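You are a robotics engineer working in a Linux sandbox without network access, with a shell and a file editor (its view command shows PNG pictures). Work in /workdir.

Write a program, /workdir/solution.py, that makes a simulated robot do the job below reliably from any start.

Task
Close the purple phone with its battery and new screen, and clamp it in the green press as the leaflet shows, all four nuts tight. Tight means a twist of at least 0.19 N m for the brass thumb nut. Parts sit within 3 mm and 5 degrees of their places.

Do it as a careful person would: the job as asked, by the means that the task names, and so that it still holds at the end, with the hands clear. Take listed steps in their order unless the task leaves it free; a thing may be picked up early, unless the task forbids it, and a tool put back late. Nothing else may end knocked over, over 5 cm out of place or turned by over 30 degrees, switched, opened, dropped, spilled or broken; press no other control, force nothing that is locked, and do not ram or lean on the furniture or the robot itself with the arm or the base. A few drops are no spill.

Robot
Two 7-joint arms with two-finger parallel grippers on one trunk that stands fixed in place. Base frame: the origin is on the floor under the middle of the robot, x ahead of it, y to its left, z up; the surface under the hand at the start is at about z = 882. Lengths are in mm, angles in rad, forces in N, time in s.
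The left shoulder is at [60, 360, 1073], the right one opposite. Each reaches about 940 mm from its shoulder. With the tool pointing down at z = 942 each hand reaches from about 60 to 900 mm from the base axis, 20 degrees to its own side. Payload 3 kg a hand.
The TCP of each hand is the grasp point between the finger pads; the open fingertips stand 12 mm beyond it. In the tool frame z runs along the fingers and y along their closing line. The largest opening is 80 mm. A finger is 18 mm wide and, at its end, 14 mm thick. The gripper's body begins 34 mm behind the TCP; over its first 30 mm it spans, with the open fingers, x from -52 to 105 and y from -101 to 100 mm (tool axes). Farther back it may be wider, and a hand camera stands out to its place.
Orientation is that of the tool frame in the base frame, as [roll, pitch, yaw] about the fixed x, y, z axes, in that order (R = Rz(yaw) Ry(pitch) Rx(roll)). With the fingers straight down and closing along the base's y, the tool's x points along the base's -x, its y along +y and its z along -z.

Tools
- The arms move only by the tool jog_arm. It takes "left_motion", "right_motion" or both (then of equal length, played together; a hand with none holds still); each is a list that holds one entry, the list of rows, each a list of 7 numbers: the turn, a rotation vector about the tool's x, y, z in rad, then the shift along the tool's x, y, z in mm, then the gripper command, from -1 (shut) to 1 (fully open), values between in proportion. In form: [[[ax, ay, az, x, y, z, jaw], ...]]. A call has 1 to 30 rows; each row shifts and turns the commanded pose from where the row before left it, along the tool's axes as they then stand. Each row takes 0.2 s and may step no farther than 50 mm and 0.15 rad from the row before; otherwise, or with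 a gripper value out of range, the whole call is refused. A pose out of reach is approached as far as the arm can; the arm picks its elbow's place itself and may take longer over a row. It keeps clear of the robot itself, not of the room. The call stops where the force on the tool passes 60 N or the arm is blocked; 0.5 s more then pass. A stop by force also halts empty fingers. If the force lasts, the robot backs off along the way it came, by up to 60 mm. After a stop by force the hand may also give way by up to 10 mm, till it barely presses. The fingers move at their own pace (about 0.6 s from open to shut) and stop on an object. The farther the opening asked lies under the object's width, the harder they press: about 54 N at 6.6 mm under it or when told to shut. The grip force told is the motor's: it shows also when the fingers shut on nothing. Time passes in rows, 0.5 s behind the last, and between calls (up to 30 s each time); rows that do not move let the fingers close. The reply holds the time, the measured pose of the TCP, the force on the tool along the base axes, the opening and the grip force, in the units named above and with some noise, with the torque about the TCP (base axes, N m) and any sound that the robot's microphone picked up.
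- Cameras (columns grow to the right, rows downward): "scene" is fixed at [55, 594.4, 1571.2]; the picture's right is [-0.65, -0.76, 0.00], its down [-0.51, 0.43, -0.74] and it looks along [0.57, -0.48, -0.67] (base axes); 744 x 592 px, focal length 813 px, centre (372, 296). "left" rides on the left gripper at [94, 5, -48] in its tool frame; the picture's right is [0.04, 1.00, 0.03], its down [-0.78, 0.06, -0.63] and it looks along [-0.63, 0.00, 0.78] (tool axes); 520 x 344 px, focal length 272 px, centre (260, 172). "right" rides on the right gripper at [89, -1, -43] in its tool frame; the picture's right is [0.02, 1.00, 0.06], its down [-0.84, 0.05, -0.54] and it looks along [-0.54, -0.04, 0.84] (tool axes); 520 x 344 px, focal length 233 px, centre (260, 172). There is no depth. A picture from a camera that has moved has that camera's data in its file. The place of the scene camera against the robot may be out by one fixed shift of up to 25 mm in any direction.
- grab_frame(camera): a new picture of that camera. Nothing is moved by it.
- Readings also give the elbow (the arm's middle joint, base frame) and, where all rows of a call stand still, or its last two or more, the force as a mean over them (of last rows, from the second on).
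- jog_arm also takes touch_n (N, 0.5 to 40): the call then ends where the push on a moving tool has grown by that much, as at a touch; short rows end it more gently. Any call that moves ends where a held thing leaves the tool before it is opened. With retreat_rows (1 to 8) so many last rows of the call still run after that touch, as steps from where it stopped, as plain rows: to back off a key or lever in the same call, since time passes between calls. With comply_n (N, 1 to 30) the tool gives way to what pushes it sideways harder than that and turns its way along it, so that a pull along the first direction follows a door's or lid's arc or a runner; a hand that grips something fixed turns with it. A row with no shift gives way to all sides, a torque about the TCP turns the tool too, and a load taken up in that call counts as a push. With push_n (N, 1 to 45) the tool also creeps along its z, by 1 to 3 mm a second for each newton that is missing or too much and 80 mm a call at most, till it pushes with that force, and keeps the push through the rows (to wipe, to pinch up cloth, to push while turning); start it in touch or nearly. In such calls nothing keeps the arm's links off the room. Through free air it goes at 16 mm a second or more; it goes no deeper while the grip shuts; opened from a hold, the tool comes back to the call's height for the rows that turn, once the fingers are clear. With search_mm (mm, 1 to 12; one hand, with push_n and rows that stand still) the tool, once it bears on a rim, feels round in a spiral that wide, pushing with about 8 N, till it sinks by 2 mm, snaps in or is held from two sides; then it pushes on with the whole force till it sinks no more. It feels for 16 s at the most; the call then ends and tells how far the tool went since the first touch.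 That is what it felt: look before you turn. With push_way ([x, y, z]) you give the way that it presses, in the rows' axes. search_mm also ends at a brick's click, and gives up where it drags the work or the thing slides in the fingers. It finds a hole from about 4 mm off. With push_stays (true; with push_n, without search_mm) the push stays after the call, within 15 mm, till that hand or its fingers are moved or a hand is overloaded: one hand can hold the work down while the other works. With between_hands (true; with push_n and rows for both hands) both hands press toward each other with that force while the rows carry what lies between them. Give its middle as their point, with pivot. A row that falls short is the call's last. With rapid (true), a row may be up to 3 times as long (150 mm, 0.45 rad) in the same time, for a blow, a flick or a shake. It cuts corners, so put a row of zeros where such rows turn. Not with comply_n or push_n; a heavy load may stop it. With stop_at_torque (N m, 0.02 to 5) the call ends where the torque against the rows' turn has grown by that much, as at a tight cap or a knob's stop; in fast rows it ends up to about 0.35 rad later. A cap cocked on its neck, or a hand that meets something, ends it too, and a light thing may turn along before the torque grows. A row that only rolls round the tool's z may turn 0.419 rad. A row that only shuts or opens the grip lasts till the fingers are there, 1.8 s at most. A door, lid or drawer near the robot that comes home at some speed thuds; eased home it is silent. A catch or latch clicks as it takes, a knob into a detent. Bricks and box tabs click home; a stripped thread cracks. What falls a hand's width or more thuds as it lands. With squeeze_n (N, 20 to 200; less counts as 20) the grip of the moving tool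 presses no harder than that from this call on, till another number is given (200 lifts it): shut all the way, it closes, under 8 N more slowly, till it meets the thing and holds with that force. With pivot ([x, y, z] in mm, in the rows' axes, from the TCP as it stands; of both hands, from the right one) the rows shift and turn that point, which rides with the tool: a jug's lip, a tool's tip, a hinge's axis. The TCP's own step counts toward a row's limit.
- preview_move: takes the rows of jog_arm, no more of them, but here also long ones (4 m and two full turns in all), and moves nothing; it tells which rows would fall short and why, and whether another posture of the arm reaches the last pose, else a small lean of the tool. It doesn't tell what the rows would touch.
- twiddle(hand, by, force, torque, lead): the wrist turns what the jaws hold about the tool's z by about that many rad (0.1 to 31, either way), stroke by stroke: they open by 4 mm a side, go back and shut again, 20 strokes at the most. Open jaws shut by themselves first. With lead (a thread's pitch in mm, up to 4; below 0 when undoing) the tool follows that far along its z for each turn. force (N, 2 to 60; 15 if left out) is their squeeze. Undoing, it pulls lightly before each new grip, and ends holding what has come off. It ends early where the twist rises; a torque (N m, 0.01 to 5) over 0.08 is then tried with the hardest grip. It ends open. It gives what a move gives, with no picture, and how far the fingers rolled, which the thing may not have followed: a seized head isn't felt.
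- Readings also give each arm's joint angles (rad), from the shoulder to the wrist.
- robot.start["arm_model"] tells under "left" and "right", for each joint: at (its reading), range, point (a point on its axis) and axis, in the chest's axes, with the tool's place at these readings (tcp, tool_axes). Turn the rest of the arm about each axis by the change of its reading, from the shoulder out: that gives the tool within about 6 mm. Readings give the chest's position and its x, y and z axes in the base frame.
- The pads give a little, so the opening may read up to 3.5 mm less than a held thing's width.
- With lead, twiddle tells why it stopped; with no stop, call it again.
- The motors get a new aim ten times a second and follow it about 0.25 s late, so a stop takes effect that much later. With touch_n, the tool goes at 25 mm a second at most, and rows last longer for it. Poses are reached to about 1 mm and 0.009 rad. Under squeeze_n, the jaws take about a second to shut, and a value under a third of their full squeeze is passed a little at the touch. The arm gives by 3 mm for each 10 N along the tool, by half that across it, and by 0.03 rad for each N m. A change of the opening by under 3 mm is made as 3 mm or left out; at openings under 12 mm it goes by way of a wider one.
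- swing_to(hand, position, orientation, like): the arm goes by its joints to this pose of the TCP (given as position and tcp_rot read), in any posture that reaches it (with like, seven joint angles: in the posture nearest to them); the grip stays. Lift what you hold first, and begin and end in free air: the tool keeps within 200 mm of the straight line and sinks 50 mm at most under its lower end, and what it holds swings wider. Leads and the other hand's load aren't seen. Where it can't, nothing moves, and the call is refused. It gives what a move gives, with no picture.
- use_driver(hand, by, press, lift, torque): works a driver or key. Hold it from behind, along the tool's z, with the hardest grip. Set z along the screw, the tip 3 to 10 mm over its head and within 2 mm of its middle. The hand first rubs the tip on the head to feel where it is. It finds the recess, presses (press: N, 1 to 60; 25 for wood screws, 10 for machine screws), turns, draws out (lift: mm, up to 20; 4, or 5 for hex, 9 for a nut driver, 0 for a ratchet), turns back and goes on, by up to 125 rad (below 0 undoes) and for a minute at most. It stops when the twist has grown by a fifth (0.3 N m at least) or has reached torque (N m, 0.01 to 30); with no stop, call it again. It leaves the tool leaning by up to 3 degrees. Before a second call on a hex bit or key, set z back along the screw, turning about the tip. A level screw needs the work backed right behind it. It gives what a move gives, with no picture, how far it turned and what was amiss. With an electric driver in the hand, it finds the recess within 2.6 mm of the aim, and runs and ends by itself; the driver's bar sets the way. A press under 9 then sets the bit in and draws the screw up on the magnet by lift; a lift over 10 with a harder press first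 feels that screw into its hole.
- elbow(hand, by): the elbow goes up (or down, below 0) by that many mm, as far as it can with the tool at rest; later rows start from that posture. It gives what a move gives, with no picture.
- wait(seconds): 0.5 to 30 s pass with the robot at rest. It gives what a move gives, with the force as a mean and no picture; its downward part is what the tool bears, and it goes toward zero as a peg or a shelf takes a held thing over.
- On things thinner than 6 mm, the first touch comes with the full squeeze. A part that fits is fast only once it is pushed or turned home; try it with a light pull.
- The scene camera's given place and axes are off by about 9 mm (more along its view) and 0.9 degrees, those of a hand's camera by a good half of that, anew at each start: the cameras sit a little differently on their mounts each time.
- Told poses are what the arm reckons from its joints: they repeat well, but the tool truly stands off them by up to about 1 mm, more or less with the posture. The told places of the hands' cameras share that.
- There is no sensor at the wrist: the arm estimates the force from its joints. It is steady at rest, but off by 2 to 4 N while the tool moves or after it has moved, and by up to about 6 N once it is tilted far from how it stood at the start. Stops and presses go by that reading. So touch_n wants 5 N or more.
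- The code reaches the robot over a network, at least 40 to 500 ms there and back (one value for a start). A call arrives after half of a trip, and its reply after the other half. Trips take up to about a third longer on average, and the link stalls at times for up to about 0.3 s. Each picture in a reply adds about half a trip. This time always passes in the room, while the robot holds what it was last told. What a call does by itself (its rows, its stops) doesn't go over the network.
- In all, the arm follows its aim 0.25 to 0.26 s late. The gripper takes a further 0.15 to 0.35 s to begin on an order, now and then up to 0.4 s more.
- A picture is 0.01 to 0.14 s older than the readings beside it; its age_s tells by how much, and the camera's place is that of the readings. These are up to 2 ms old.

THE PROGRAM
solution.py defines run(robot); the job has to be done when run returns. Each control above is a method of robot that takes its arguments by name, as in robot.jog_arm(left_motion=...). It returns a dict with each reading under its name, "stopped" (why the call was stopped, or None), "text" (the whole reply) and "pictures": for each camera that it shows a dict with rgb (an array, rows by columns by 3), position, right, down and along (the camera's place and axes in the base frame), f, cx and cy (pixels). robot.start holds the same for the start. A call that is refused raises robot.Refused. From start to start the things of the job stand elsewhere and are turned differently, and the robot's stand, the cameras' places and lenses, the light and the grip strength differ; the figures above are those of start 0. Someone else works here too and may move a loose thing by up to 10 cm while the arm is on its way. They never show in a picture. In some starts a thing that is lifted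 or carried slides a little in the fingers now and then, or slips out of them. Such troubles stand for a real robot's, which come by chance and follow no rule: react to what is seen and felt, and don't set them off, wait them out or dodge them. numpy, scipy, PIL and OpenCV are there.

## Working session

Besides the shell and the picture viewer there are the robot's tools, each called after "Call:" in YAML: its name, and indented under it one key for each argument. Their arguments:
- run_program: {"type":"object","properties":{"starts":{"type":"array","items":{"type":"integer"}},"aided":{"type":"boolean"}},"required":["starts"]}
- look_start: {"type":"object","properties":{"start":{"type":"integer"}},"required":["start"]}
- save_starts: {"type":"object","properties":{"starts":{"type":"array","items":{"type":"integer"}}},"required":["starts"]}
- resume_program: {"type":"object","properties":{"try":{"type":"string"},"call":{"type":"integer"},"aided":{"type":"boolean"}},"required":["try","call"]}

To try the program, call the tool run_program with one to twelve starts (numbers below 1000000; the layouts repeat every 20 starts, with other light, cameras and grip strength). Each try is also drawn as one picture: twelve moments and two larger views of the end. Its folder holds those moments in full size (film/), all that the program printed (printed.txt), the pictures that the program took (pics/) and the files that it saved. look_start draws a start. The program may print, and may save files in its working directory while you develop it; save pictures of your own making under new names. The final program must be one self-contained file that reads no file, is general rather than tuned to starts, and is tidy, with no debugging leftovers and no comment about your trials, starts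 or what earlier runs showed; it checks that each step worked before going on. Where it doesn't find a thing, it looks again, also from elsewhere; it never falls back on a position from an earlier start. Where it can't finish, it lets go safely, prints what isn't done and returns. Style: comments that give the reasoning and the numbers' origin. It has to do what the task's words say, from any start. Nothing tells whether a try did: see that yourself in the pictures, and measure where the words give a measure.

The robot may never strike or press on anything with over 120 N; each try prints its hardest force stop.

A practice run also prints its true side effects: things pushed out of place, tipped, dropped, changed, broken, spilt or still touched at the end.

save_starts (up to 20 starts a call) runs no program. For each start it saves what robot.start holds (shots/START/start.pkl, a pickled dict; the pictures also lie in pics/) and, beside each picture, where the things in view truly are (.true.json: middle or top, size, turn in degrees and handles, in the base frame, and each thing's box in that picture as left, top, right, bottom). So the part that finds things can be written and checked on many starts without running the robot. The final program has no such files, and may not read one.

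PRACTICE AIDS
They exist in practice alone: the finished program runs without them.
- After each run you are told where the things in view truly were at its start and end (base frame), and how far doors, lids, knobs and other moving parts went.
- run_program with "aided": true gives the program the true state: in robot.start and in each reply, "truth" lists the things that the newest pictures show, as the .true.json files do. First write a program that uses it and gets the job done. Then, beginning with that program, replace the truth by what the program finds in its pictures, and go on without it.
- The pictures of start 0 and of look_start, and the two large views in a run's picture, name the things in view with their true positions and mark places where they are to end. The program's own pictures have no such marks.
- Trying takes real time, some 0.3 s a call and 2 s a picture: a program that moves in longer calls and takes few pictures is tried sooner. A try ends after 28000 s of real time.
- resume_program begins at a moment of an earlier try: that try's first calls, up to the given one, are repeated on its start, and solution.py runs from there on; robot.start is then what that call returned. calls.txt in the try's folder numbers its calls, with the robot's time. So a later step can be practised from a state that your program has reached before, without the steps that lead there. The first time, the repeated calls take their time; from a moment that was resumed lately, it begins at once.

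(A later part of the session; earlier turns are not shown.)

```bash
cd /workdir && sed -n 1,420p src/50_job.py
```

```text
# ----------------------------------------------------------------- the job

class Grip:
    """How a part is held."""

    def __init__(self, spans, tips, spare, squeeze, play=0.0):
        self.spans = spans  # between the fingers: across the part and, if that fits the hand, along it
        self.tips = tips  # the fingertips' height over its underside
        self.spare = spare  # how much higher they may stay and still hold it
        self.squeeze = squeeze  # N; 20 is the gentlest there is, 200 the full grip
        self.play = play  # how far from its middle the fingers may take it


GRIPS = {
    PAD: Grip([59], 0.8, 2.5, 20, play=20),
    PHONE: Grip([59], 1.2, 3.0, 25, play=20),
    BATTERY: Grip([50, 62], 1.0, 1.8, 20, play=16),
    SCREEN: Grip([58.4], -0.7, 2.0, 20, play=20),  # so thin that the tips reach past it, beside its pedestal
    PLATE: Grip([HANDLE_WIDTH], 11, 8.0, 200),
    SPACER: Grip([20], 1.2, 3.0, 40),  # firmly, or a touch on the stud cocks it between the pads
    NUT: Grip([27.6], 4.0, 5.5, 20),
}
GAP = 8.0  # the open jaws leave half of this on each side of a part
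CARRY = 92.0  # over the bench; the studs end at 60 mm and a nut on them at 73
LEAD = 1.25 / (2 * np.pi)  # an M8 thread, per radian
FREE_TURN = 4.6 * 2 * np.pi  # a nut meets its spacer 6 to 7 mm down the stud, after five turns or more
FLAT = np.pi / 2  # a nut offers the jaws the same faces again after a quarter turn
TIGHT = 0.33  # N m: the 0.19 asked for, and the 0.11 that the torque reading may be off, and a little more


class Place:
    """Where a part belongs: on or in which thing, at which offset, and how deep under the mouth of its guides."""

    def __init__(self, host, offset, depth):
        self.host, self.offset, self.depth = host, offset, depth

    @property
    def pose(self):
        return self.host.pose @ shift(*self.offset)


def hand_points(opening):
    """Points on the underside of the hand, in the tool frame."""
    points = []
    for middle, half, _ in hand_solids(opening):
        ticks = [np.linspace(-size, size, int(size / 4) + 3) for size in half[:2]] + [[half[2]]]
        points.append(middle + np.stack(np.meshgrid(*ticks), -1).reshape(-1, 3))
    return np.vstack(points)


class Job:
    def __init__(self, robot):
        self.left, self.right = self.arms = Arm(robot, "left"), Arm(robot, "right")
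        self.scene, self.press = None, None
        self.arm = None  # the one that is over the work; the other is parked
        self.balked = []  # tool poses at which a grasp has failed

    # ---- getting about

    def travel(self, arm, target, height=CARRY + FINGERTIP):
        """Goes to the target by way of a height that clears everything on the bench."""
        waypoints = [shift(z=self.scene.bench + height - pose[2, 3]) @ pose for pose in (arm.aim, target)
                     if pose[2, 3] < self.scene.bench + height - 3]
        arm.go(*waypoints, target, stride=ROW_SHIFT / (2.5 if arm.load else 1))  # what slips out is not flung

    def other(self, arm):
        return self.right if arm is self.left else self.left

    def berth(self, arm):
        return shift(380, arm.way * max(arm.way * self.press.pose[1, 3] + 350, 380), self.scene.bench + 320) @ DOWN

    def park(self, arm):
        self.travel(arm, self.berth(arm))
        with contextlib.suppress(Trouble):  # the elbow wanders over many moves, until it is in the other hand's way
            arm.swing(arm.pose)

    def engage(self, arm):
        if self.arm is not arm:
            self.park(self.other(arm))
            self.arm = arm

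    def engage_for(self, pose):
        """Takes the arm that reaches the pose best, but does not change arms without need."""
        self.engage(max(self.arms, key=lambda arm: (arm.ease(pose), arm is self.arm)))

    def view(self, arm, point, distance, angle, lean=0.0):
        """Takes a picture of the point, from this distance and with the hand at this heading."""
        hand = turn(z=angle) @ turn(y=lean) @ DOWN
        # The camera sits at about (90, 0, -45) in the tool frame. Between 0 and 50 degrees
        # from the fingers' line it sees the bench, beyond that the fingers.
        sighted = np.array([90, 0, -45]) + distance * np.array([-np.sin(0.5), 0, np.cos(0.5)])
        arm.opening = 80.0
        self.travel(arm, arm.within_reach(shift(*point) @ hand @ shift(*-sighted)))
        return arm.look()

    # ---- finding the work

    def survey(self):
        """Looks over the bench in front of the robot, finds the press and calibrates both cameras on it."""
        scene = self.scene = Scene()
        self.arm, shots = None, []
        for arm in self.arms:
            arm.eye = Eye()
        for lean, x in ((0.25, 470), (0.15, 620), (0.45, 330)):
            for arm, y in ((self.right, -170), (self.left, 230)):
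                shots.append(self.view(arm, [x, y, scene.bench], 410, 0, lean))
                scene.find(PRESS, shots[-1])
            if scene.things and len(shots) > 2:
                break
        else:
            raise Trouble("the press is not to be seen")
        self.press = scene.things[0]
        self.press.loose = False
        for arm in self.arms:
            self.engage(arm)
            self.calibrate(arm)
        scene.find_back(self.press, shots)
        for shot in shots:
            scene.refresh(shot)
        note("survey missing", {model.name: scene.missing(model) for model in KIT if scene.missing(model)})

    def calibrate(self, arm):
        """Finds where the camera truly sits on the hand: only then does the press stand still in all views."""
        scene, press, known = self.scene, self.press, self.press.pose
        inner = np.sign(arm.twist_range.mean())  # the way in which the wrist has room
        doubt = LYING * ([1, 1, 2, 1, 1, 1] if arm is self.arms[0] else [0.1, 0.1, 0.1, 1, 1, 0.05])
        shots = []
        for aside, distance, angle, lean in ((0, 260, 0, 0.4), (0, 200, 1.7, 0), (0, 200, 0.85, 0.3),
                                             (55, 200, 0, 0), (-55, 200, 0, 0), (0, 165, 0, 0)):
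            shots.append(self.view(arm, outward(press.pose, [-10, aside, BASE_TOP]), distance,
                                   heading(press.pose) + inner * angle, lean))
            lined_up = [shot for shot in shots if scene.line_up(press, shot)]
            if lined_up:
                scene.fit(press, lined_up, doubt, NARROW, calibrate=True)
            note("  cal", min(scene.edge_share(press, [shot]) for shot in shots), len(lined_up), step_between(np.eye(4), arm.eye.error) * [1, 1, 1, 1e3, 1e3, 1e3], scene.scale * 100, press.pose, level=len(shots) < 6)
        if min(scene.edge_share(press, [shot]) for shot in shots) < 0.45:
            raise Trouble(f"the {arm.side} camera could not be calibrated")
        if arm is self.arms[0]:
            scene.bench, scene.scale_doubt = press.pose[2, 3], 1e-6
        elif level_distance(known, press.pose) > 5:
            raise Trouble("the press has been moved")
        else:  # each arm's told poses are off in their own way
            arm.bias = known @ np.linalg.inv(press.pose)
            note("  bias", step_between(known, press.pose) * [1, 1, 1, 1e3, 1e3, 1e3])
            arm.aim, press.pose = arm.bias @ arm.aim, known

    def search(self, model):
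        """Looks over the bench, piece by piece, until all parts of this kind are accounted for."""
        scene, shots = self.scene, []
        spots = [self.press.pose @ shift(x, y) for x in (0, 170) for y in (130, -60, -270)]
        for spot in sorted(spots, key=lambda spot: level_distance(spot, self.arm.aim)):
            self.engage_for(spot)
            shots.append(self.view(self.arm, spot[:3, 3], 270, heading(self.press.pose), 0.1))
            scene.refresh(shots[-1])
            if not scene.missing(model):
                return
        scene.find_fallen(model, shots)
        if not scene.loose(model):
            raise Trouble(f"no {model.name} is to be seen")

    def follow_press(self, shot, in_full=False):
        """Measures the press anew, as it stands loose. Only a shot that shows it in full can follow it far."""
        scene, press, before = self.scene, self.press, self.press.pose
        share = scene.fit(press, [shot], STANDING, NARROW if in_full else NARROW[1:])
        if in_full:
            scene.refit(press, [shot], share, [before] + scene.candidates(PRESS, shot, scene.bench, 2, []), PUSHED)
        note("  press", in_full, share, step_between(before, press.pose) * [1, 1, 1, 1e3, 1e3, 1e3], press.pose, truth=press)
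        lost = scene.belies(press, shot, 100, 0.25)
        change, press.pose = press.pose @ np.linalg.inv(before), before
        if lost:
            raise Trouble("the press is not where it was")
        self.move_press(change)

    def look_at_press(self, angle=0.0):
        shot = self.view(self.arm, outward(self.press.pose, [-10, 0, BASE_TOP]), 190, heading(self.press.pose) + angle)
        self.follow_press(shot, in_full=True)
        return shot

    def move_press(self, change):
        """Notes that the press has moved, with all that is in it."""
        for thing in self.scene.things:
            if not thing.loose:
                thing.pose = change @ thing.pose

    # ---- taking a part

    def choose(self, things, goal):
        """Takes the arm and returns the thing that suit each other and the goal best."""
        def merit(pair):
            arm, thing = pair
            fetch, bring = arm.ease(thing.pose), arm.ease(goal)
            return 10 * min(fetch, 0) + min(fetch, bring), arm is self.arm, -level_distance(thing.pose, goal)

        arm, thing = max(((arm, thing) for arm in self.arms for thing in things), key=merit)
        self.engage(arm)
        return thing

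    def grasps(self, thing):
        """The ways to take the thing: the tool's pose in its frame, and the span between the fingers."""
        model, grip, scale = thing.model, GRIPS[thing.model], self.scene.scale
        tips = grip.tips * scale
        if model.symmetry:
            ways = [(turn(z=quarter * np.pi / 2 + half) @ shift(x, 0, tips), span)
                    for quarter, span in enumerate(grip.spans) for half in (0, np.pi)
                    for x in {0, grip.play, -grip.play}]
        elif tilt(thing.pose) < TIPPED:
            foot = shift(z=model.height * scale) @ DOWN if thing.pose[2, 2] < 0 else shift()
            ways = [(foot @ turn(z=spin) @ shift(z=max(tips, 10 * abs(lean))) @ turn(y=lean), grip.spans[0])
                    for spin in np.arange(36) * np.pi / 18 for lean in (0, -0.35, 0.35)]  # to lean away from the press
        else:  # from straight above, by the ends of its level diameter
            level = np.linalg.inv(thing.pose) @ shift(*self.scene.middle(thing) - 4 * UP)
            facing = np.arctan2(thing.pose[1, 2], thing.pose[0, 2])
            halves = (np.pi,) if tilt(thing.pose) > 1 else (np.pi, 0)  # it is righted best if it faces the camera
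            ways = [(level @ turn(z=facing + half), grip.spans[0]) for half in halves]
        return [(way @ shift(z=FINGERTIP) @ DOWN, span * scale) for way, span in ways]

    def plan_grasp(self, thing, goal, shot):
        """Settles on the grasp that keeps best clear of the neighbours, the mat's edge and the leaflet."""
        scene, arm = self.scene, self.arm
        others = [other for other in scene.things + scene.pedestals if other is not thing]

        def merit(way):
            grasp, span = way
            tool = thing.pose @ grasp
            points = outward(tool, hand_points(span + GAP))
            in_mat = (points[:, 2] < scene.bench + MAT - 1) * sample(shot.colour("blue"), shot.pixels(points)[None])
            wrist = min(arm.wrist_room(tool), arm.wrist_room(self.turned(thing.model, goal, grasp) @ grasp))
            failures = sum(level_distance(tool, pose) < 10 and abs(wrap(heading(tool) - heading(pose), np.pi)) < 0.5
                           for pose in self.balked)
            # All in mm of clearance, of which 5 are plenty. A straight wrist and a square hold settle the ties.
            return (min(scene.clearance(points, others), 5) + 0.25 * min(scene.room(points), 20)
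                    - min(0.4 * in_mat.sum(), 6) - 6 * failures + 30 * min(wrist - 0.3, 0)
                    - abs(wrap(heading(tool) - heading(self.press.pose))) - 0.1 * np.hypot(*grasp[:2, 3])
                    - 12 * tilt(grasp))

        thing.grasp, thing.span = max(self.grasps(thing), key=merit)
        note("  grasp", thing.pose @ thing.grasp, "clear", scene.clearance(outward(thing.pose @ thing.grasp, hand_points(thing.span + GAP)), others), "room", scene.room(outward(thing.pose @ thing.grasp, hand_points(thing.span + GAP))), "merit", merit((thing.grasp, thing.span)))

    def turned(self, model, goal, grasp):
        """Of the goal's equivalent turns, the one that suits the wrist."""
        if model is NUT:  # wound back, so that the first stroke is a long one
            return goal @ turn(z=self.arm.twist_range[1] - 0.4 + self.arm.bearing(goal) - heading(goal @ grasp))
        if not model.symmetry:
            return goal @ turn(z=-heading(grasp))
        return min((goal @ turn(z=angle) for angle in np.arange(0, 6, model.symmetry)),
                   key=lambda pose: abs(wrap(heading(pose @ grasp) - heading(goal))))

    def give_up_on(self, thing, shot):
        """Someone has moved the thing. It is forgotten, and the same shot may show where it is now."""
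        self.scene.things.remove(thing)
        self.scene.refresh(shot)
        raise Trouble(f"the {thing.model.name} is not where it was")

    def approach(self, thing, goal):
        """Measures the thing and its neighbours from afar, and the thing again with the hand just over it."""
        scene, arm = self.scene, self.arm
        far = self.view(arm, thing.pose[:3, 3], 200, heading(self.press.pose))
        shots = [far]
        if tilt(thing.pose) > 0.03 or not scene.confirm(thing, shots) or scene.edge_share(thing, shots) < 0.8:
            shots.append(self.view(arm, thing.pose[:3, 3] + [0, 70 * arm.way, 0], 200, heading(self.press.pose)))
            if not scene.confirm(thing, shots):
                self.give_up_on(thing, far)
        for other in scene.things:
            if other.loose and tilt(other.pose) < 0.03 and 0 < level_distance(other.pose, thing.pose) < 110:
                scene.confirm(other, [far], NARROW)
        scene.refresh(far)
        for _ in range(3):  # the near view may show that it is tipped, which calls for another grasp
            planned = thing.pose
            self.plan_grasp(thing, goal, far)
            arm.opening = thing.span + GAP
            self.travel(arm, thing.pose @ thing.grasp @ shift(z=-38))
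            shots.append(arm.look())
            scene.measure(thing, shots)
            note("  lies", [round(scene.edge_share(thing, [shot]), 2).item() for shot in shots], thing.pose, truth=thing)
            if scene.belies(thing, shots[-1], 30, 0.45):
                self.give_up_on(thing, shots[-1])
            if tilt(np.linalg.inv(planned) @ thing.pose) < 0.1:
                return
        raise Trouble(f"it cannot be told how the {thing.model.name} lies")

    def pick(self, thing):
        """Puts the fingers round the thing, grips it and lifts it off."""
        scene, arm, grip = self.scene, self.arm, GRIPS[thing.model]
        tool = thing.pose @ thing.grasp
        self.balked.append(tool)
        short = arm.feel(tool @ shift(z=-25), tool, force=8)
        note("  short", short, step_between(tool, arm.pose) * [1, 1, 1, 1e3, 1e3, 1e3], arm.reading("ft_force"))
        if short > grip.spare:
            raise Trouble(f"the fingers met something beside the {thing.model.name}")
        thing.grasp = np.linalg.inv(thing.pose) @ arm.pose
        # Shut all the way, the jaws would fold a pad once it begins to bow.
        arm.set_jaws(thing.span - 2.5 if thing.model is PAD else 0.0, squeeze_n=grip.squeeze)
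        note("  gripped", arm.width, thing.span, arm.reading("finger_force"))
        arm.load, thing.loose = thing, False
        self.check_hold()
        self.balked.pop()
        scene.leave_pedestal(thing)
        arm.go(shift(z=10) @ arm.aim, stride=10)

    def holds(self):
        """The pads give, so the opening reads up to 3.5 mm less than what is held; a nut's flats take 2 more."""
        return -5.5 < self.arm.width - self.arm.load.span < 2.5 and self.arm.reading("finger_force") > 3

    def check_hold(self):
        if not self.holds():
            raise Trouble(f"the {self.arm.load.model.name} is not between the fingers")

    def release(self):
        if self.arm.load:
            self.arm.set_jaws(self.arm.load.span + GAP)
            self.arm.load = None

    def let_go(self):
        """Opens the jaws and lifts the hand clear."""
        self.release()
        rise = self.scene.bench + CARRY + FINGERTIP - self.arm.aim[2, 3]
        if rise > 3:
            self.arm.go(shift(z=rise) @ self.arm.aim)

    def turn_over(self):
        """Passes an upturned nut to the other hand: high over the bench, face to face, with the fingers crossed."""
        giver, taker, nut = self.arm, self.other(self.arm), self.arm.load
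        grasp = turn(z=heading(nut.grasp) + np.pi / 2) @ shift(z=GRIPS[NUT].tips + FINGERTIP) @ DOWN
        try:
            taker.set_jaws(nut.span + 2 * GAP)
            giver.swing(shift(450, 0, self.scene.bench + 350) @ turn(x=-giver.way * np.pi / 2) @ DOWN @ turn(z=np.pi / 4))
            tool = giver.pose @ np.linalg.inv(nut.grasp) @ grasp
            taker.swing(tool @ shift(z=-160))
            taker.play([tool @ shift(z=-back) for back in (120, 80, 40)])
            if taker.play([tool], touch_n=15):
                raise Trouble("the fingers do not get round a nut")
            taker.set_jaws(0.0, squeeze_n=GRIPS[NUT].squeeze)
            self.release()
            self.arm, taker.load, nut.grasp = taker, nut, grasp
            note("  handed", taker.width, taker.reading("finger_force"), taker.reading("ft_force"), truth=nut)
        finally:
            for arm in (taker, giver):
                arm.play([arm.aim @ shift(z=-back) for back in (40, 80)])
            for arm in (taker, giver):
                arm.swing(self.berth(arm))

    def set_aside(self):
        """Stands the held thing on a vacant pedestal, from where either arm can take it afresh."""
        scene, arm, thing = self.scene, self.arm, self.arm.load
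        others = [other for other in scene.things if other is not thing]

        def merit(pose):  # free, in reach, and as far as may be from the press and the leaflet
            top = pose[None, :3, 3]
            return (scene.clearance(top, others) > 20, min(arm.ease(pose) for arm in self.arms) > 0,
                    min(level_distance(pose, self.press.pose), scene.room(top)))

        spot = max((pedestal.pose for pedestal in scene.pedestals
                    if not thing.model.symmetry or pedestal.model is PEDESTALS[thing.model]), key=merit)
        if thing.model.symmetry:
            spot = self.turned(thing.model, spot, thing.grasp)
            tool = spot @ thing.grasp
        else:  # a tipped part is righted as far as the hand can lean this low, and falls flat from there
            spot = shift(*spot[:3, 3]) @ turn(z=heading(self.press.pose))
            lean = np.clip(np.arctan2(thing.grasp[2, 0], -thing.grasp[2, 2]), -0.3, 0.65)
            middle = UP * thing.model.height / 2
            tool = spot @ shift(*middle) @ turn(y=lean) @ DOWN @ shift(*-inward(thing.grasp, middle))
        self.travel(arm, shift(z=20) @ tool, CARRY + FINGERTIP + GRIPS[thing.model].tips)
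        short = arm.feel(shift(z=-PEDESTAL) @ tool, force=7, stride=2)
        note("  aside", tool, short - PEDESTAL, truth=thing)
        thing.pose, thing.loose = shift(z=min(short - PEDESTAL, 0)) @ spot, True

    def clear_hand(self):
        """Leaves the hand empty and high, whatever state a broken-off step has left it in."""
        if self.arm.load and self.holds() and self.arm.load.grasp[2, 2] > np.cos(0.1):
            self.turn_over()
        if self.arm.load and self.holds():
            self.set_aside()
        elif self.arm.load:
            self.scene.things.remove(self.arm.load)
        self.let_go()

    # ---- putting it in

    def measure_held(self, thing, host):
        """Measures how the thing sits in the fingers now and, in the same picture, what it is to go into."""
        self.check_hold()
        scene, shot = self.scene, self.arm.look()
        thing.pose = before = shot.tool @ np.linalg.inv(thing.grasp)
        if thing.model.symmetry:
            share = scene.fit(thing, [shot], HELD, WIDE[2:])
            share = scene.refit(thing, [shot], share, [before], SLID, FAR + WIDE)
        else:  # often only its near rim shows, which cannot tell forward from down; it is down that things slide
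            share = scene.fit(thing, [shot], HELD_ROUND, WIDE[2:])
        note("  held", share, step_between(before, thing.pose) * [1, 1, 1, 1e3, 1e3, 1e3], self.arm.width, self.arm.reading("finger_force"), truth=thing)
        thing.grasp = np.linalg.inv(thing.pose) @ shot.tool
        self.follow_press(shot)
        if host is not self.press:  # the phone has half a millimetre of play between the guides
            scene.fit(host, [shot], STANDING, NARROW[1:])
            note("  host", scene.edge_share(host, [shot]), step_between(self.press.pose, host.pose) * [1, 1, 1, 1e3, 1e3, 1e3], truth=host)

    def insert(self, thing, place):
        """Carries the thing over its place, lines it up there and lowers it until it touches."""
        arm, model = self.arm, thing.model
        if not model.symmetry:  # a round part's frame is turned to the hand's
            thing.grasp = turn(z=-heading(thing.grasp)) @ thing.grasp
        spin = np.linalg.inv(place.pose) @ self.turned(model, place.pose, thing.grasp)

        def tool(height, ahead=0.0):
            return place.pose @ spin @ shift(ahead, 0, height) @ thing.grasp

        self.travel(arm, tool(self.scene.bench + CARRY - place.pose[2, 3]), CARRY + thing.grasp[2, 3])
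        self.measure_held(thing, place.host)
        for ahead in (0, 0, 1.3, -1.3):  # the jaws centre it sideways, so a miss is most likely a lengthwise one
            arm.go(tool(place.depth + 5), stride=20)
            self.measure_held(thing, place.host)
            note("  off", ahead, step_between(tool(place.depth + 5), arm.pose) * [1, 1, 1, 1e3, 1e3, 1e3])
            # The fingers come to rest on the phone's rim before the battery is down.
            end = place.depth + FINGERTIP - thing.grasp[2, 3] if model is BATTERY else 0
            short = arm.feel(tool(place.depth + 3, ahead), tool(end - 2, ahead), force=10, stride=2) - 2
            note("  down", short, step_between(tool(end), arm.pose) * [1, 1, 1, 1e3, 1e3, 1e3], arm.reading("ft_force"), arm.width)
            # From half way down its guides it slides the rest by itself.
            if short < max(3.5, place.depth / 2) and (model is not NUT or self.start_thread(thing)):
                thing.pose = place.pose @ spin
                return
            self.check_hold()
```

```bash
cd /workdir && sed -n 420,630p src/50_job.py
```

```text
            self.check_hold()
            arm.go(shift(z=tool(place.depth + 5)[2, 3] - arm.aim[2, 3]) @ arm.aim, stride=10)
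        raise Trouble(f"the {model.name} does not go in")

    def sits(self, thing, shot):
        """Whether the shot shows the thing at its pose, within the task's 3 mm and 5 degrees."""
        goal, flat = thing.pose, thing.model.symmetry > 0
        share = self.scene.fit(thing, [shot], np.repeat([3, 0.02 if flat else 1e-6], 3))
        match = self.scene.colour_match(thing, shot)[0]
        miss = np.abs(step_between(goal, thing.pose))
        note("  inspect", share, self.scene.colour_match(thing, shot), step_between(goal, thing.pose) * [1, 1, 1, 1e3, 1e3, 1e3], truth=thing)
        thing.pose = goal
        # One picture tells height and tilt less well, and a spacer is no whiter than the plate under it.
        return share > 0.55 and (match > 0.4 or not flat) and np.all(miss < [3, 3, 5, 0.12, 0.12, 0.087])

    def take_stock(self, thing, place):
        """Looks at the press after a try. Tells whether the thing is in its place, be it put or fallen there."""
        scene, shot = self.scene, self.look_at_press()
        if thing.loose:
            return False
        if thing in scene.things:
            if not thing.model.symmetry:  # a spacer that went down its stud, or a nut that held when pulled
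                return True
            scene.things.remove(thing)
        thing.pose = place.pose
        if thing.model is not NUT and (self.sits(thing, shot) or self.sits(thing, self.look_at_press(-0.6))):
            scene.things.append(thing)
        return thing in scene.things

    def add(self, model, place):
        """Brings one part of this kind to its place in the press."""
        scene, thing, trouble = self.scene, None, "it does not sit right"
        for _ in range(8):
            try:
                self.clear_hand()
                if thing and self.take_stock(thing, place):
                    return thing
                note("ADD", model.name)
                if scene.missing(model):
                    self.search(model)
                goal, loose = place.pose, scene.loose(model)
                thing = self.choose([thing] if thing in loose else loose, goal)
                self.approach(thing, goal)
                self.pick(thing)
                # If it is held askew, or the place is the other arm's, the next try begins by setting it aside.
                if thing.grasp[2, 2] < -np.cos(0.1) and self.arm.ease(goal) >= 0:
                    self.insert(thing, place)
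                    self.release()
            except Trouble as latest:
                note("TROUBLE", latest)
                trouble = latest
        raise Trouble(f"a {model.name} could not be put in: {trouble}")

    # ---- the nuts

    def stroke(self, nut, angle, stride=ROW_ROLL, **options):
        """Turns the gripped nut by the angle, or as far as the wrist can. Tells why the robot stopped early."""
        arm = self.arm
        before, end = arm.twist(arm.pose), arm.twist_range[0]
        angle = min(angle, before - end - 0.3, 1.1 * (arm.wrist - end - 0.25))  # other joints do a tenth of a roll
        stopped = arm.roll(angle, angle * LEAD * self.scene.scale, stride, **options)
        nut.turned += before - arm.twist(arm.pose)
        note("  stroke", angle, nut.turned / 2 / np.pi, bool(stopped), arm.pose, arm.reading("ft_force"), arm.wrist, arm.width, truth=nut, level=1)
        return stopped

    def start_thread(self, nut):
        """Gives a nut that bears on its stud a first turn, and tries with a light pull whether it has taken."""
        arm = self.arm
        self.check_hold()
        nut.turned = 0.0
        self.stroke(nut, 2 * np.pi, 0.3)
        seat = shift(z=arm.pose[2, 3] - arm.aim[2, 3]) @ arm.aim
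        arm.play([shift(z=2.5) @ seat] * 2)  # the arm gives by this much at 8 N
        rise = arm.pose[2, 3] - seat[2, 3]
        note("  pull", rise, arm.reading("ft_force"))
        arm.play([seat])
        self.check_hold()
        return rise < 0.7

    def nut_pose(self, nut):
        """Where the turns so far have brought the nut from its pose on top of the stud."""
        return nut.pose @ shift(z=-nut.turned * LEAD * self.scene.scale) @ turn(z=-nut.turned)

    def nut_hold(self, nut, angle):
        """The tool's pose on the nut's flats, with the wrist wound back for a stroke of this angle."""
        arm = self.arm
        twist = min(arm.twist_range.mean() + (angle + FLAT) / 2, arm.twist_range[1] - 0.3)
        hold = self.nut_pose(nut) @ shift(z=GRIPS[NUT].tips + FINGERTIP) @ DOWN
        return hold @ turn(z=FLAT * np.ceil((arm.twist(hold) - twist) / FLAT))

    def reach_nut(self, nut, angle):
        """Puts the open fingers round a nut on its stud. Turning the others may have shifted the press."""
        self.engage_for(nut.pose)
        scene, arm = self.scene, self.arm
        arm.opening = nut.span + GAP
        self.travel(arm, shift(z=35) @ self.nut_hold(nut, angle))
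        shot, seen = arm.look(), Thing(NUT, self.nut_pose(nut))
        scene.things.remove(nut)
        share = scene.fit(seen, [shot], PUSHED)
        scene.things.append(nut)
        note("  nut", share, seen.pose[:3, 3] - self.nut_pose(nut)[:3, 3], seen.pose, truth=seen)
        if share < 0.5:
            raise Trouble("a nut is not to be seen on its stud")
        self.move_press(seen.pose @ np.linalg.inv(self.nut_pose(nut)))
        if arm.feel(shift(z=20) @ self.nut_hold(nut, angle), self.nut_hold(nut, angle), force=10) > 4:
            raise Trouble("the fingers do not get round a nut")

    def grip_nut(self, nut, squeeze):
        self.arm.set_jaws(0.0, squeeze_n=squeeze)
        self.arm.load = nut
        self.check_hold()

    def run_down(self, nut):
        """Spins the nut down, stroke by stroke, until it is just short of its spacer."""
        self.reach_nut(nut, FREE_TURN - nut.turned)
        arm = self.arm
        for _ in range(9):
            self.grip_nut(nut, GRIPS[NUT].squeeze)
            self.stroke(nut, FREE_TURN - nut.turned, stop_at_torque=0.6)
            self.release()
            if nut.turned > FREE_TURN - 0.5:
                return
            arm.correct_aim(0.6)
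            hold = self.nut_hold(nut, FREE_TURN - nut.turned)
            arm.roll(arm.twist(arm.aim) - arm.twist(hold), end=hold)

    def tighten(self, nut):
        """Turns the nut on by a third of a turn at most. Tells whether it took the twist of a tight one."""
        self.reach_nut(nut, 2.4)
        arm = self.arm
        self.grip_nut(nut, 200)
        # Slowly, as the arm stops late and the press slides on the bench from 0.7 N m on.
        if not self.stroke(nut, 2.2, 0.04, stop_at_torque=0.4):
            return False
        self.stroke(nut, 0.07, 0.03)  # the stop has eased the arm; load it again to read the twist at rest
        held = arm.reading("ft_torque")[2]
        self.release()
        note("  twist", held - arm.reading("ft_torque")[2], nut.turned / 2 / np.pi, truth=nut)
        return held - arm.reading("ft_torque")[2] > TIGHT

    def clamp(self, nuts):
        """Takes the nuts crosswise, round after round, so that the plate goes down evenly, until all stay tight."""
        pending, failures = list(nuts), 0
        for _ in range(48):
            nut = pending.pop(0)
            note("NUT", nuts.index(nut))
            before, tight = nut.turned, False
            try:
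                if nut.turned < FREE_TURN - 0.5:
                    self.run_down(nut)
                else:
                    tight = self.tighten(nut)
                self.let_go()
            except Trouble as trouble:
                note("TROUBLE", trouble)
                self.let_go()
                failures += 1
                if failures > 5:
                    raise
                self.look_at_press()
            if nut.turned - before > 0.6:  # more than the give of arm and pads: that may have eased the others
                pending += [other for other in nuts if other not in pending + [nut]]
            if not tight:
                pending.append(nut)
            if not pending:
                return
        raise Trouble(f"{len(pending)} of the nuts do not get tight")

    # ---- the whole

    def work(self):
        """The leaflet's steps. Each part's height is the sum of those under it."""
        def place(host, x, y, height, mouth):
            return Place(host, np.array([x, y, height]) * self.scene.scale, (mouth - height) * self.scene.scale)

        try:
            self.survey()
        except Trouble:
            self.withdraw()
            self.survey()
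        press = self.press
        self.add(PAD, place(press, 0, 0, BASE_TOP, GUIDE_TOP))
        phone = self.add(PHONE, place(press, 0, 0, 20.0, GUIDE_TOP))
        self.add(BATTERY, place(phone, BAY_MIDDLE, 0, BAY_FLOOR, PHONE.height))
        self.add(SCREEN, place(press, 0, 0, 27.6, GUIDE_TOP))
        self.add(PAD, place(press, 0, 0, 30.4, GUIDE_TOP))
        self.add(PLATE, place(press, 0, 0, 36.2, STUD_TOP))
        for x, y in STUDS:
            self.add(SPACER, place(press, x, y, 44.2, STUD_TOP))
        self.clamp([self.add(NUT, place(press, x, y, STUD_TOP - 0.5, STUD_TOP)) for x, y in STUDS])

    def withdraw(self):
        """Puts down what is still held and takes the hand away from the work."""
        if self.arm:
            self.clear_hand()
            self.park(self.arm)


def run(robot):
    job = Job(robot)
    try:
        job.work()
        print("The phone is closed and clamped, all four nuts are tight.")
    except Trouble as trouble:
        print(f"Not done, the phone is not clamped: {trouble}.")
    try:
        job.withdraw()
    except Trouble as trouble:
        print(f"The hand could not be taken clear: {trouble}.")
```

```bash
cd /workdir && cat src/10_head.py && cat dev/calls.py dev/lg.sh dev/sm.sh dev/wrap.py build.py && ls runs | tail -30
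```

```text
"""Closes the phone and clamps it in the screen press, in the leaflet's order.

Pad, phone, battery, screen, pad, pressure plate, four spacers, four thumb nuts.
The phone's green board and the screen's blue tab go to the press's yellow mark,
the battery's gold contact toward the phone's blue board.

The fits are about half a millimetre, while the told place of a hand camera is
off by 5 mm. So each hand first calibrates its camera on the press. After that
a thing is found by its colours and measured by fitting the edges of its model:
before the grip, in the hand just over its place, and after it is let go.

Poses are 4 x 4 matrices; lengths are in mm, angles in rad.
"""
import contextlib

import cv2
import numpy as np
from scipy.spatial.transform import Rotation


class Trouble(Exception):
    """A step that did not work out; the text says what was amiss."""


# ---------------------------------------------------------------- geometry

UP = np.array([0.0, 0.0, 1.0])


def shift(x=0.0, y=0.0, z=0.0):
    pose = np.eye(4)
    pose[:3, 3] = x, y, z
    return pose


def turn(x=0.0, y=0.0, z=0.0):
    pose = np.eye(4)
    pose[:3, :3] = Rotation.from_rotvec([x, y, z]).as_matrix()
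    return pose


def from_step(step):
    """The pose for a shift and a rotation vector (six numbers)."""
    return shift(*step[:3]) @ turn(*step[3:])


def step_between(start, end):
    """The shift and rotation vector from one pose to another, in the first one's axes."""
    relative = np.linalg.inv(start) @ end
    return np.r_[relative[:3, 3], Rotation.from_matrix(relative[:3, :3]).as_rotvec()]


def outward(pose, points):
    """Points given in the pose's frame, in the frame that the pose is given in."""
    return np.asarray(points) @ pose[:3, :3].T + pose[:3, 3]


def inward(pose, points):
    return (np.asarray(points) - pose[:3, 3]) @ pose[:3, :3]


def unit(vectors):
    return vectors / (np.linalg.norm(vectors, axis=-1, keepdims=True) + 1e-9)


def wrap(angle, period=2 * np.pi):
    return (angle + period / 2) % period - period / 2


def heading(pose):
    """The turn about the vertical, read from the y axis, so that it suits things and tools alike."""
    return np.arctan2(-pose[0, 1], pose[1, 1])


def tilt(pose):
    return np.arccos(min(1.0, abs(pose[2, 2])))


def level_distance(one, other):
    return np.linalg.norm(one[:2, 3] - other[:2, 3])


DOWN = turn(y=np.pi)  # the tool with its fingers straight down, at heading 0


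import sys; sys.path.insert(0,'/workdir/dev')
from off import *
R=load(sys.argv[1])
for n in range(int(sys.argv[2]),min(int(sys.argv[3])+1,len(R))):
    name,k,r=R[n]
    if name=='grab_frame': continue
    h=k.get('hand') or ('left' if 'left_motion' in k else 'right'); P=toolpose(r,h); net=np.eye(4); rows=k.get(h+'_motion',[[]])[0]
    for row in rows: net=net@from_step(np.r_[row[3:6],row[:3]])
    p=n-1
    while h+'_position' not in R[p][2]: p-=1
    Q=toolpose(R[p][2],h)
    extra=[l[:110] for l in r['text'].split('\n') if 'short' in l or 'longer' in l or 'note' in l.lower()]
    print(n,'%.1fs'%(r['time']-R[p][2]['time']),len(rows),'cmd',(Q[:3,:3]@net[:3,3]).round(1),'%.2f'%sum(x[2] for x in rows),'pos',P[:3,3].round(1),'t%.1f'%np.degrees(tilt(P)),'F',np.round(r[h+'_ft_force']).astype(int),'Tz',r[h+'_ft_torque'][2],'w',r[h+'_gripper_width'],np.round(r[h+'_joint angles'],1) if len(sys.argv)>4 else '',*extra)
#!/bin/bash
# lg.sh run from to [exclude]
sed 's/^\.//' /workdir/runs/$1/log.txt | awk -v a=$2 -v b=$3 '$1+0>=a && $1+0<=b' | grep -v "${4:-confirm\|  go }" | cut -c1-${W:-150}
#!/bin/bash
# summary of a batch
for d in /workdir/runs/$1*; do echo "== $(basename $d): $(cat $d/printed.txt | cut -c1-150)"; grep "TROUBLE\|CRASH\|aside\|  gone\|handed\|INJECT\|^[0-9]* [0-9]*   STOP" $d/log.txt | cut -c1-${W:-140} | head -${N:-10}
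awk '$3=="down" && $4>3.5 {printf "%s down %s; ",$1,$4} $3=="pull" && $4>0.4 {printf "%s pull %s; ",$1,$4} $3=="NUT"{n=$4} $3=="twist"{printf "%s:%s@%s ",n,$4,$5} END{print ""}' $d/log.txt; done


# ======== development wrapper ========
import pickle as _pk, time as _tm, traceback as _tb
_D = dict(t=0.0, n=0, truth=None, log=None, rec=[])
def _f(a):
    if isinstance(a, np.ndarray) and a.shape == (4, 4):
        return "<%.1f %.1f %.1f h%.1f t%.1f>" % (*a[:3, 3], np.degrees(heading(a)), np.degrees(tilt(a)))
    if isinstance(a, (np.ndarray, tuple)) and np.ndim(a): return "[" + " ".join("%.1f" % x if len(a) > 2 else "%.2f" % x for x in a) + "]"
    if isinstance(a, (float, np.floating, np.ndarray)): return "%.2f" % a
    return str(a)
def note(*a, level=0, truth=None):
    s = " ".join(map(_f, a))
    if truth is not None and _D["truth"]:
        c = [t for t in _D["truth"] if t["name"].endswith(truth.model.name.split()[-1]) and "yaw" in t]
        if c:
            t = min(c, key=lambda t: np.linalg.norm(np.r_[t["centre"][:2], t["foot_top_z"][0]] - truth.pose[:3, 3]))
            s += " TRUE %g %g %g h%g t%g" % (*t["centre"][:2], t["foot_top_z"][0], t["yaw"], t["tilt"])
    print("%s%d %.0f %s" % ("." if level else "", _D["n"], _D["t"], s), file=_D["log"], flush=True)
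class _Proxy:
    def __init__(s, r):
        s._r = r; s.start = r.start; s.Refused = r.Refused; s._f = open("rec.pkl", "wb"); s._keep("start", {}, r.start)
    def _keep(s, name, k, r):
        q = dict(r)
        if q.get("pictures"):
            q["pictures"] = {c: dict(p, rgb=cv2.imencode(".png", np.asarray(p["rgb"]))[1].tobytes()) for c, p in q["pictures"].items()}
        _pk.dump((name, k, q), s._f); s._f.flush()
    def __getattr__(s, name):
        def call(**k):
            r = getattr(s._r, name)(**k); _D["n"] += 1; _D["t"] = r.get("time", _D["t"]); _D["truth"] = r.get("truth") or _D["truth"]
            s._keep(name, k, r)
            extra = [l for l in r["text"].split("\n") if "sound" in l.lower() or "heard" in l.lower()]
            if extra: note("  SOUND", extra)
            if r.get("stopped"): note("  STOP", r["stopped"][:150], level="as was asked" in r["stopped"] or "torque grew" in r["stopped"])
            return r
        return call
_run = run
def run(robot):
    _D["log"] = open("log.txt", "w"); t0 = _tm.process_time()
    try: _run(_Proxy(robot))
    except Exception: note("CRASH", _tb.format_exc()); print("CRASH")
    note("END cpu", _tm.process_time() - t0)
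import sys as _sys
_look, _fit = Arm.look, Scene.fit
def _lk(s):
    sh = _look(s); sh.n = _D["n"]; return sh
def _ft(s, th, shots, doubt, *a, **k):
    e = dict(n=_D["n"], who=_sys._getframe(1).f_code.co_name, name=th.model.name, before=th.pose, doubt=doubt, a=a, k=k, scale=s.scale, bench=s.bench, back=s.back, things=[(t.model.name, t.pose, t.loose) for t in s.things if t is not th], shots=[(x.n, x.told, x.tool, x.opening, x.eye.error, x.eye.grey) for x in shots])
    e["share"] = q = _fit(s, th, shots, doubt, *a, **k); e["after"] = th.pose
    if "snap" not in _D: _D["snap"] = open("snap.pkl", "wb")
    _pk.dump(e, _D["snap"]); _D["snap"].flush(); return q
Arm.look, Scene.fit = _lk, _ft
import glob,re,sys
src=''.join(open(f).read().rstrip('\n')+'\n\n\n' for f in sorted(glob.glob('/workdir/src/*.py'))).rstrip('\n')+'\n'
if 'final' in sys.argv: src=re.sub(r'(?m)^ *note\(.*\n','',src)
else:
    src+=open('/workdir/dev/wrap.py').read()
    for f in sys.argv[1:]: src+='\n'+open(f).read()
compile(src,'s','exec');open('/workdir/solution.py','w').write(src);print(len(src.split('\n')),'lines')
013_start108
013_start109
013_start111
013_start113
013_start116
013_start118
013_start119
014_start102
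014_start109
014_start118
015_start118
016_start108
016_start118
016_start122
016_start129
017_start103
018_start100
018_start106
018_start122
018_start129
019_start120
019_start122
019_start126
019_start127
019_start129
019_start130
019_start132
019_start134
019_start135
019_start137
```

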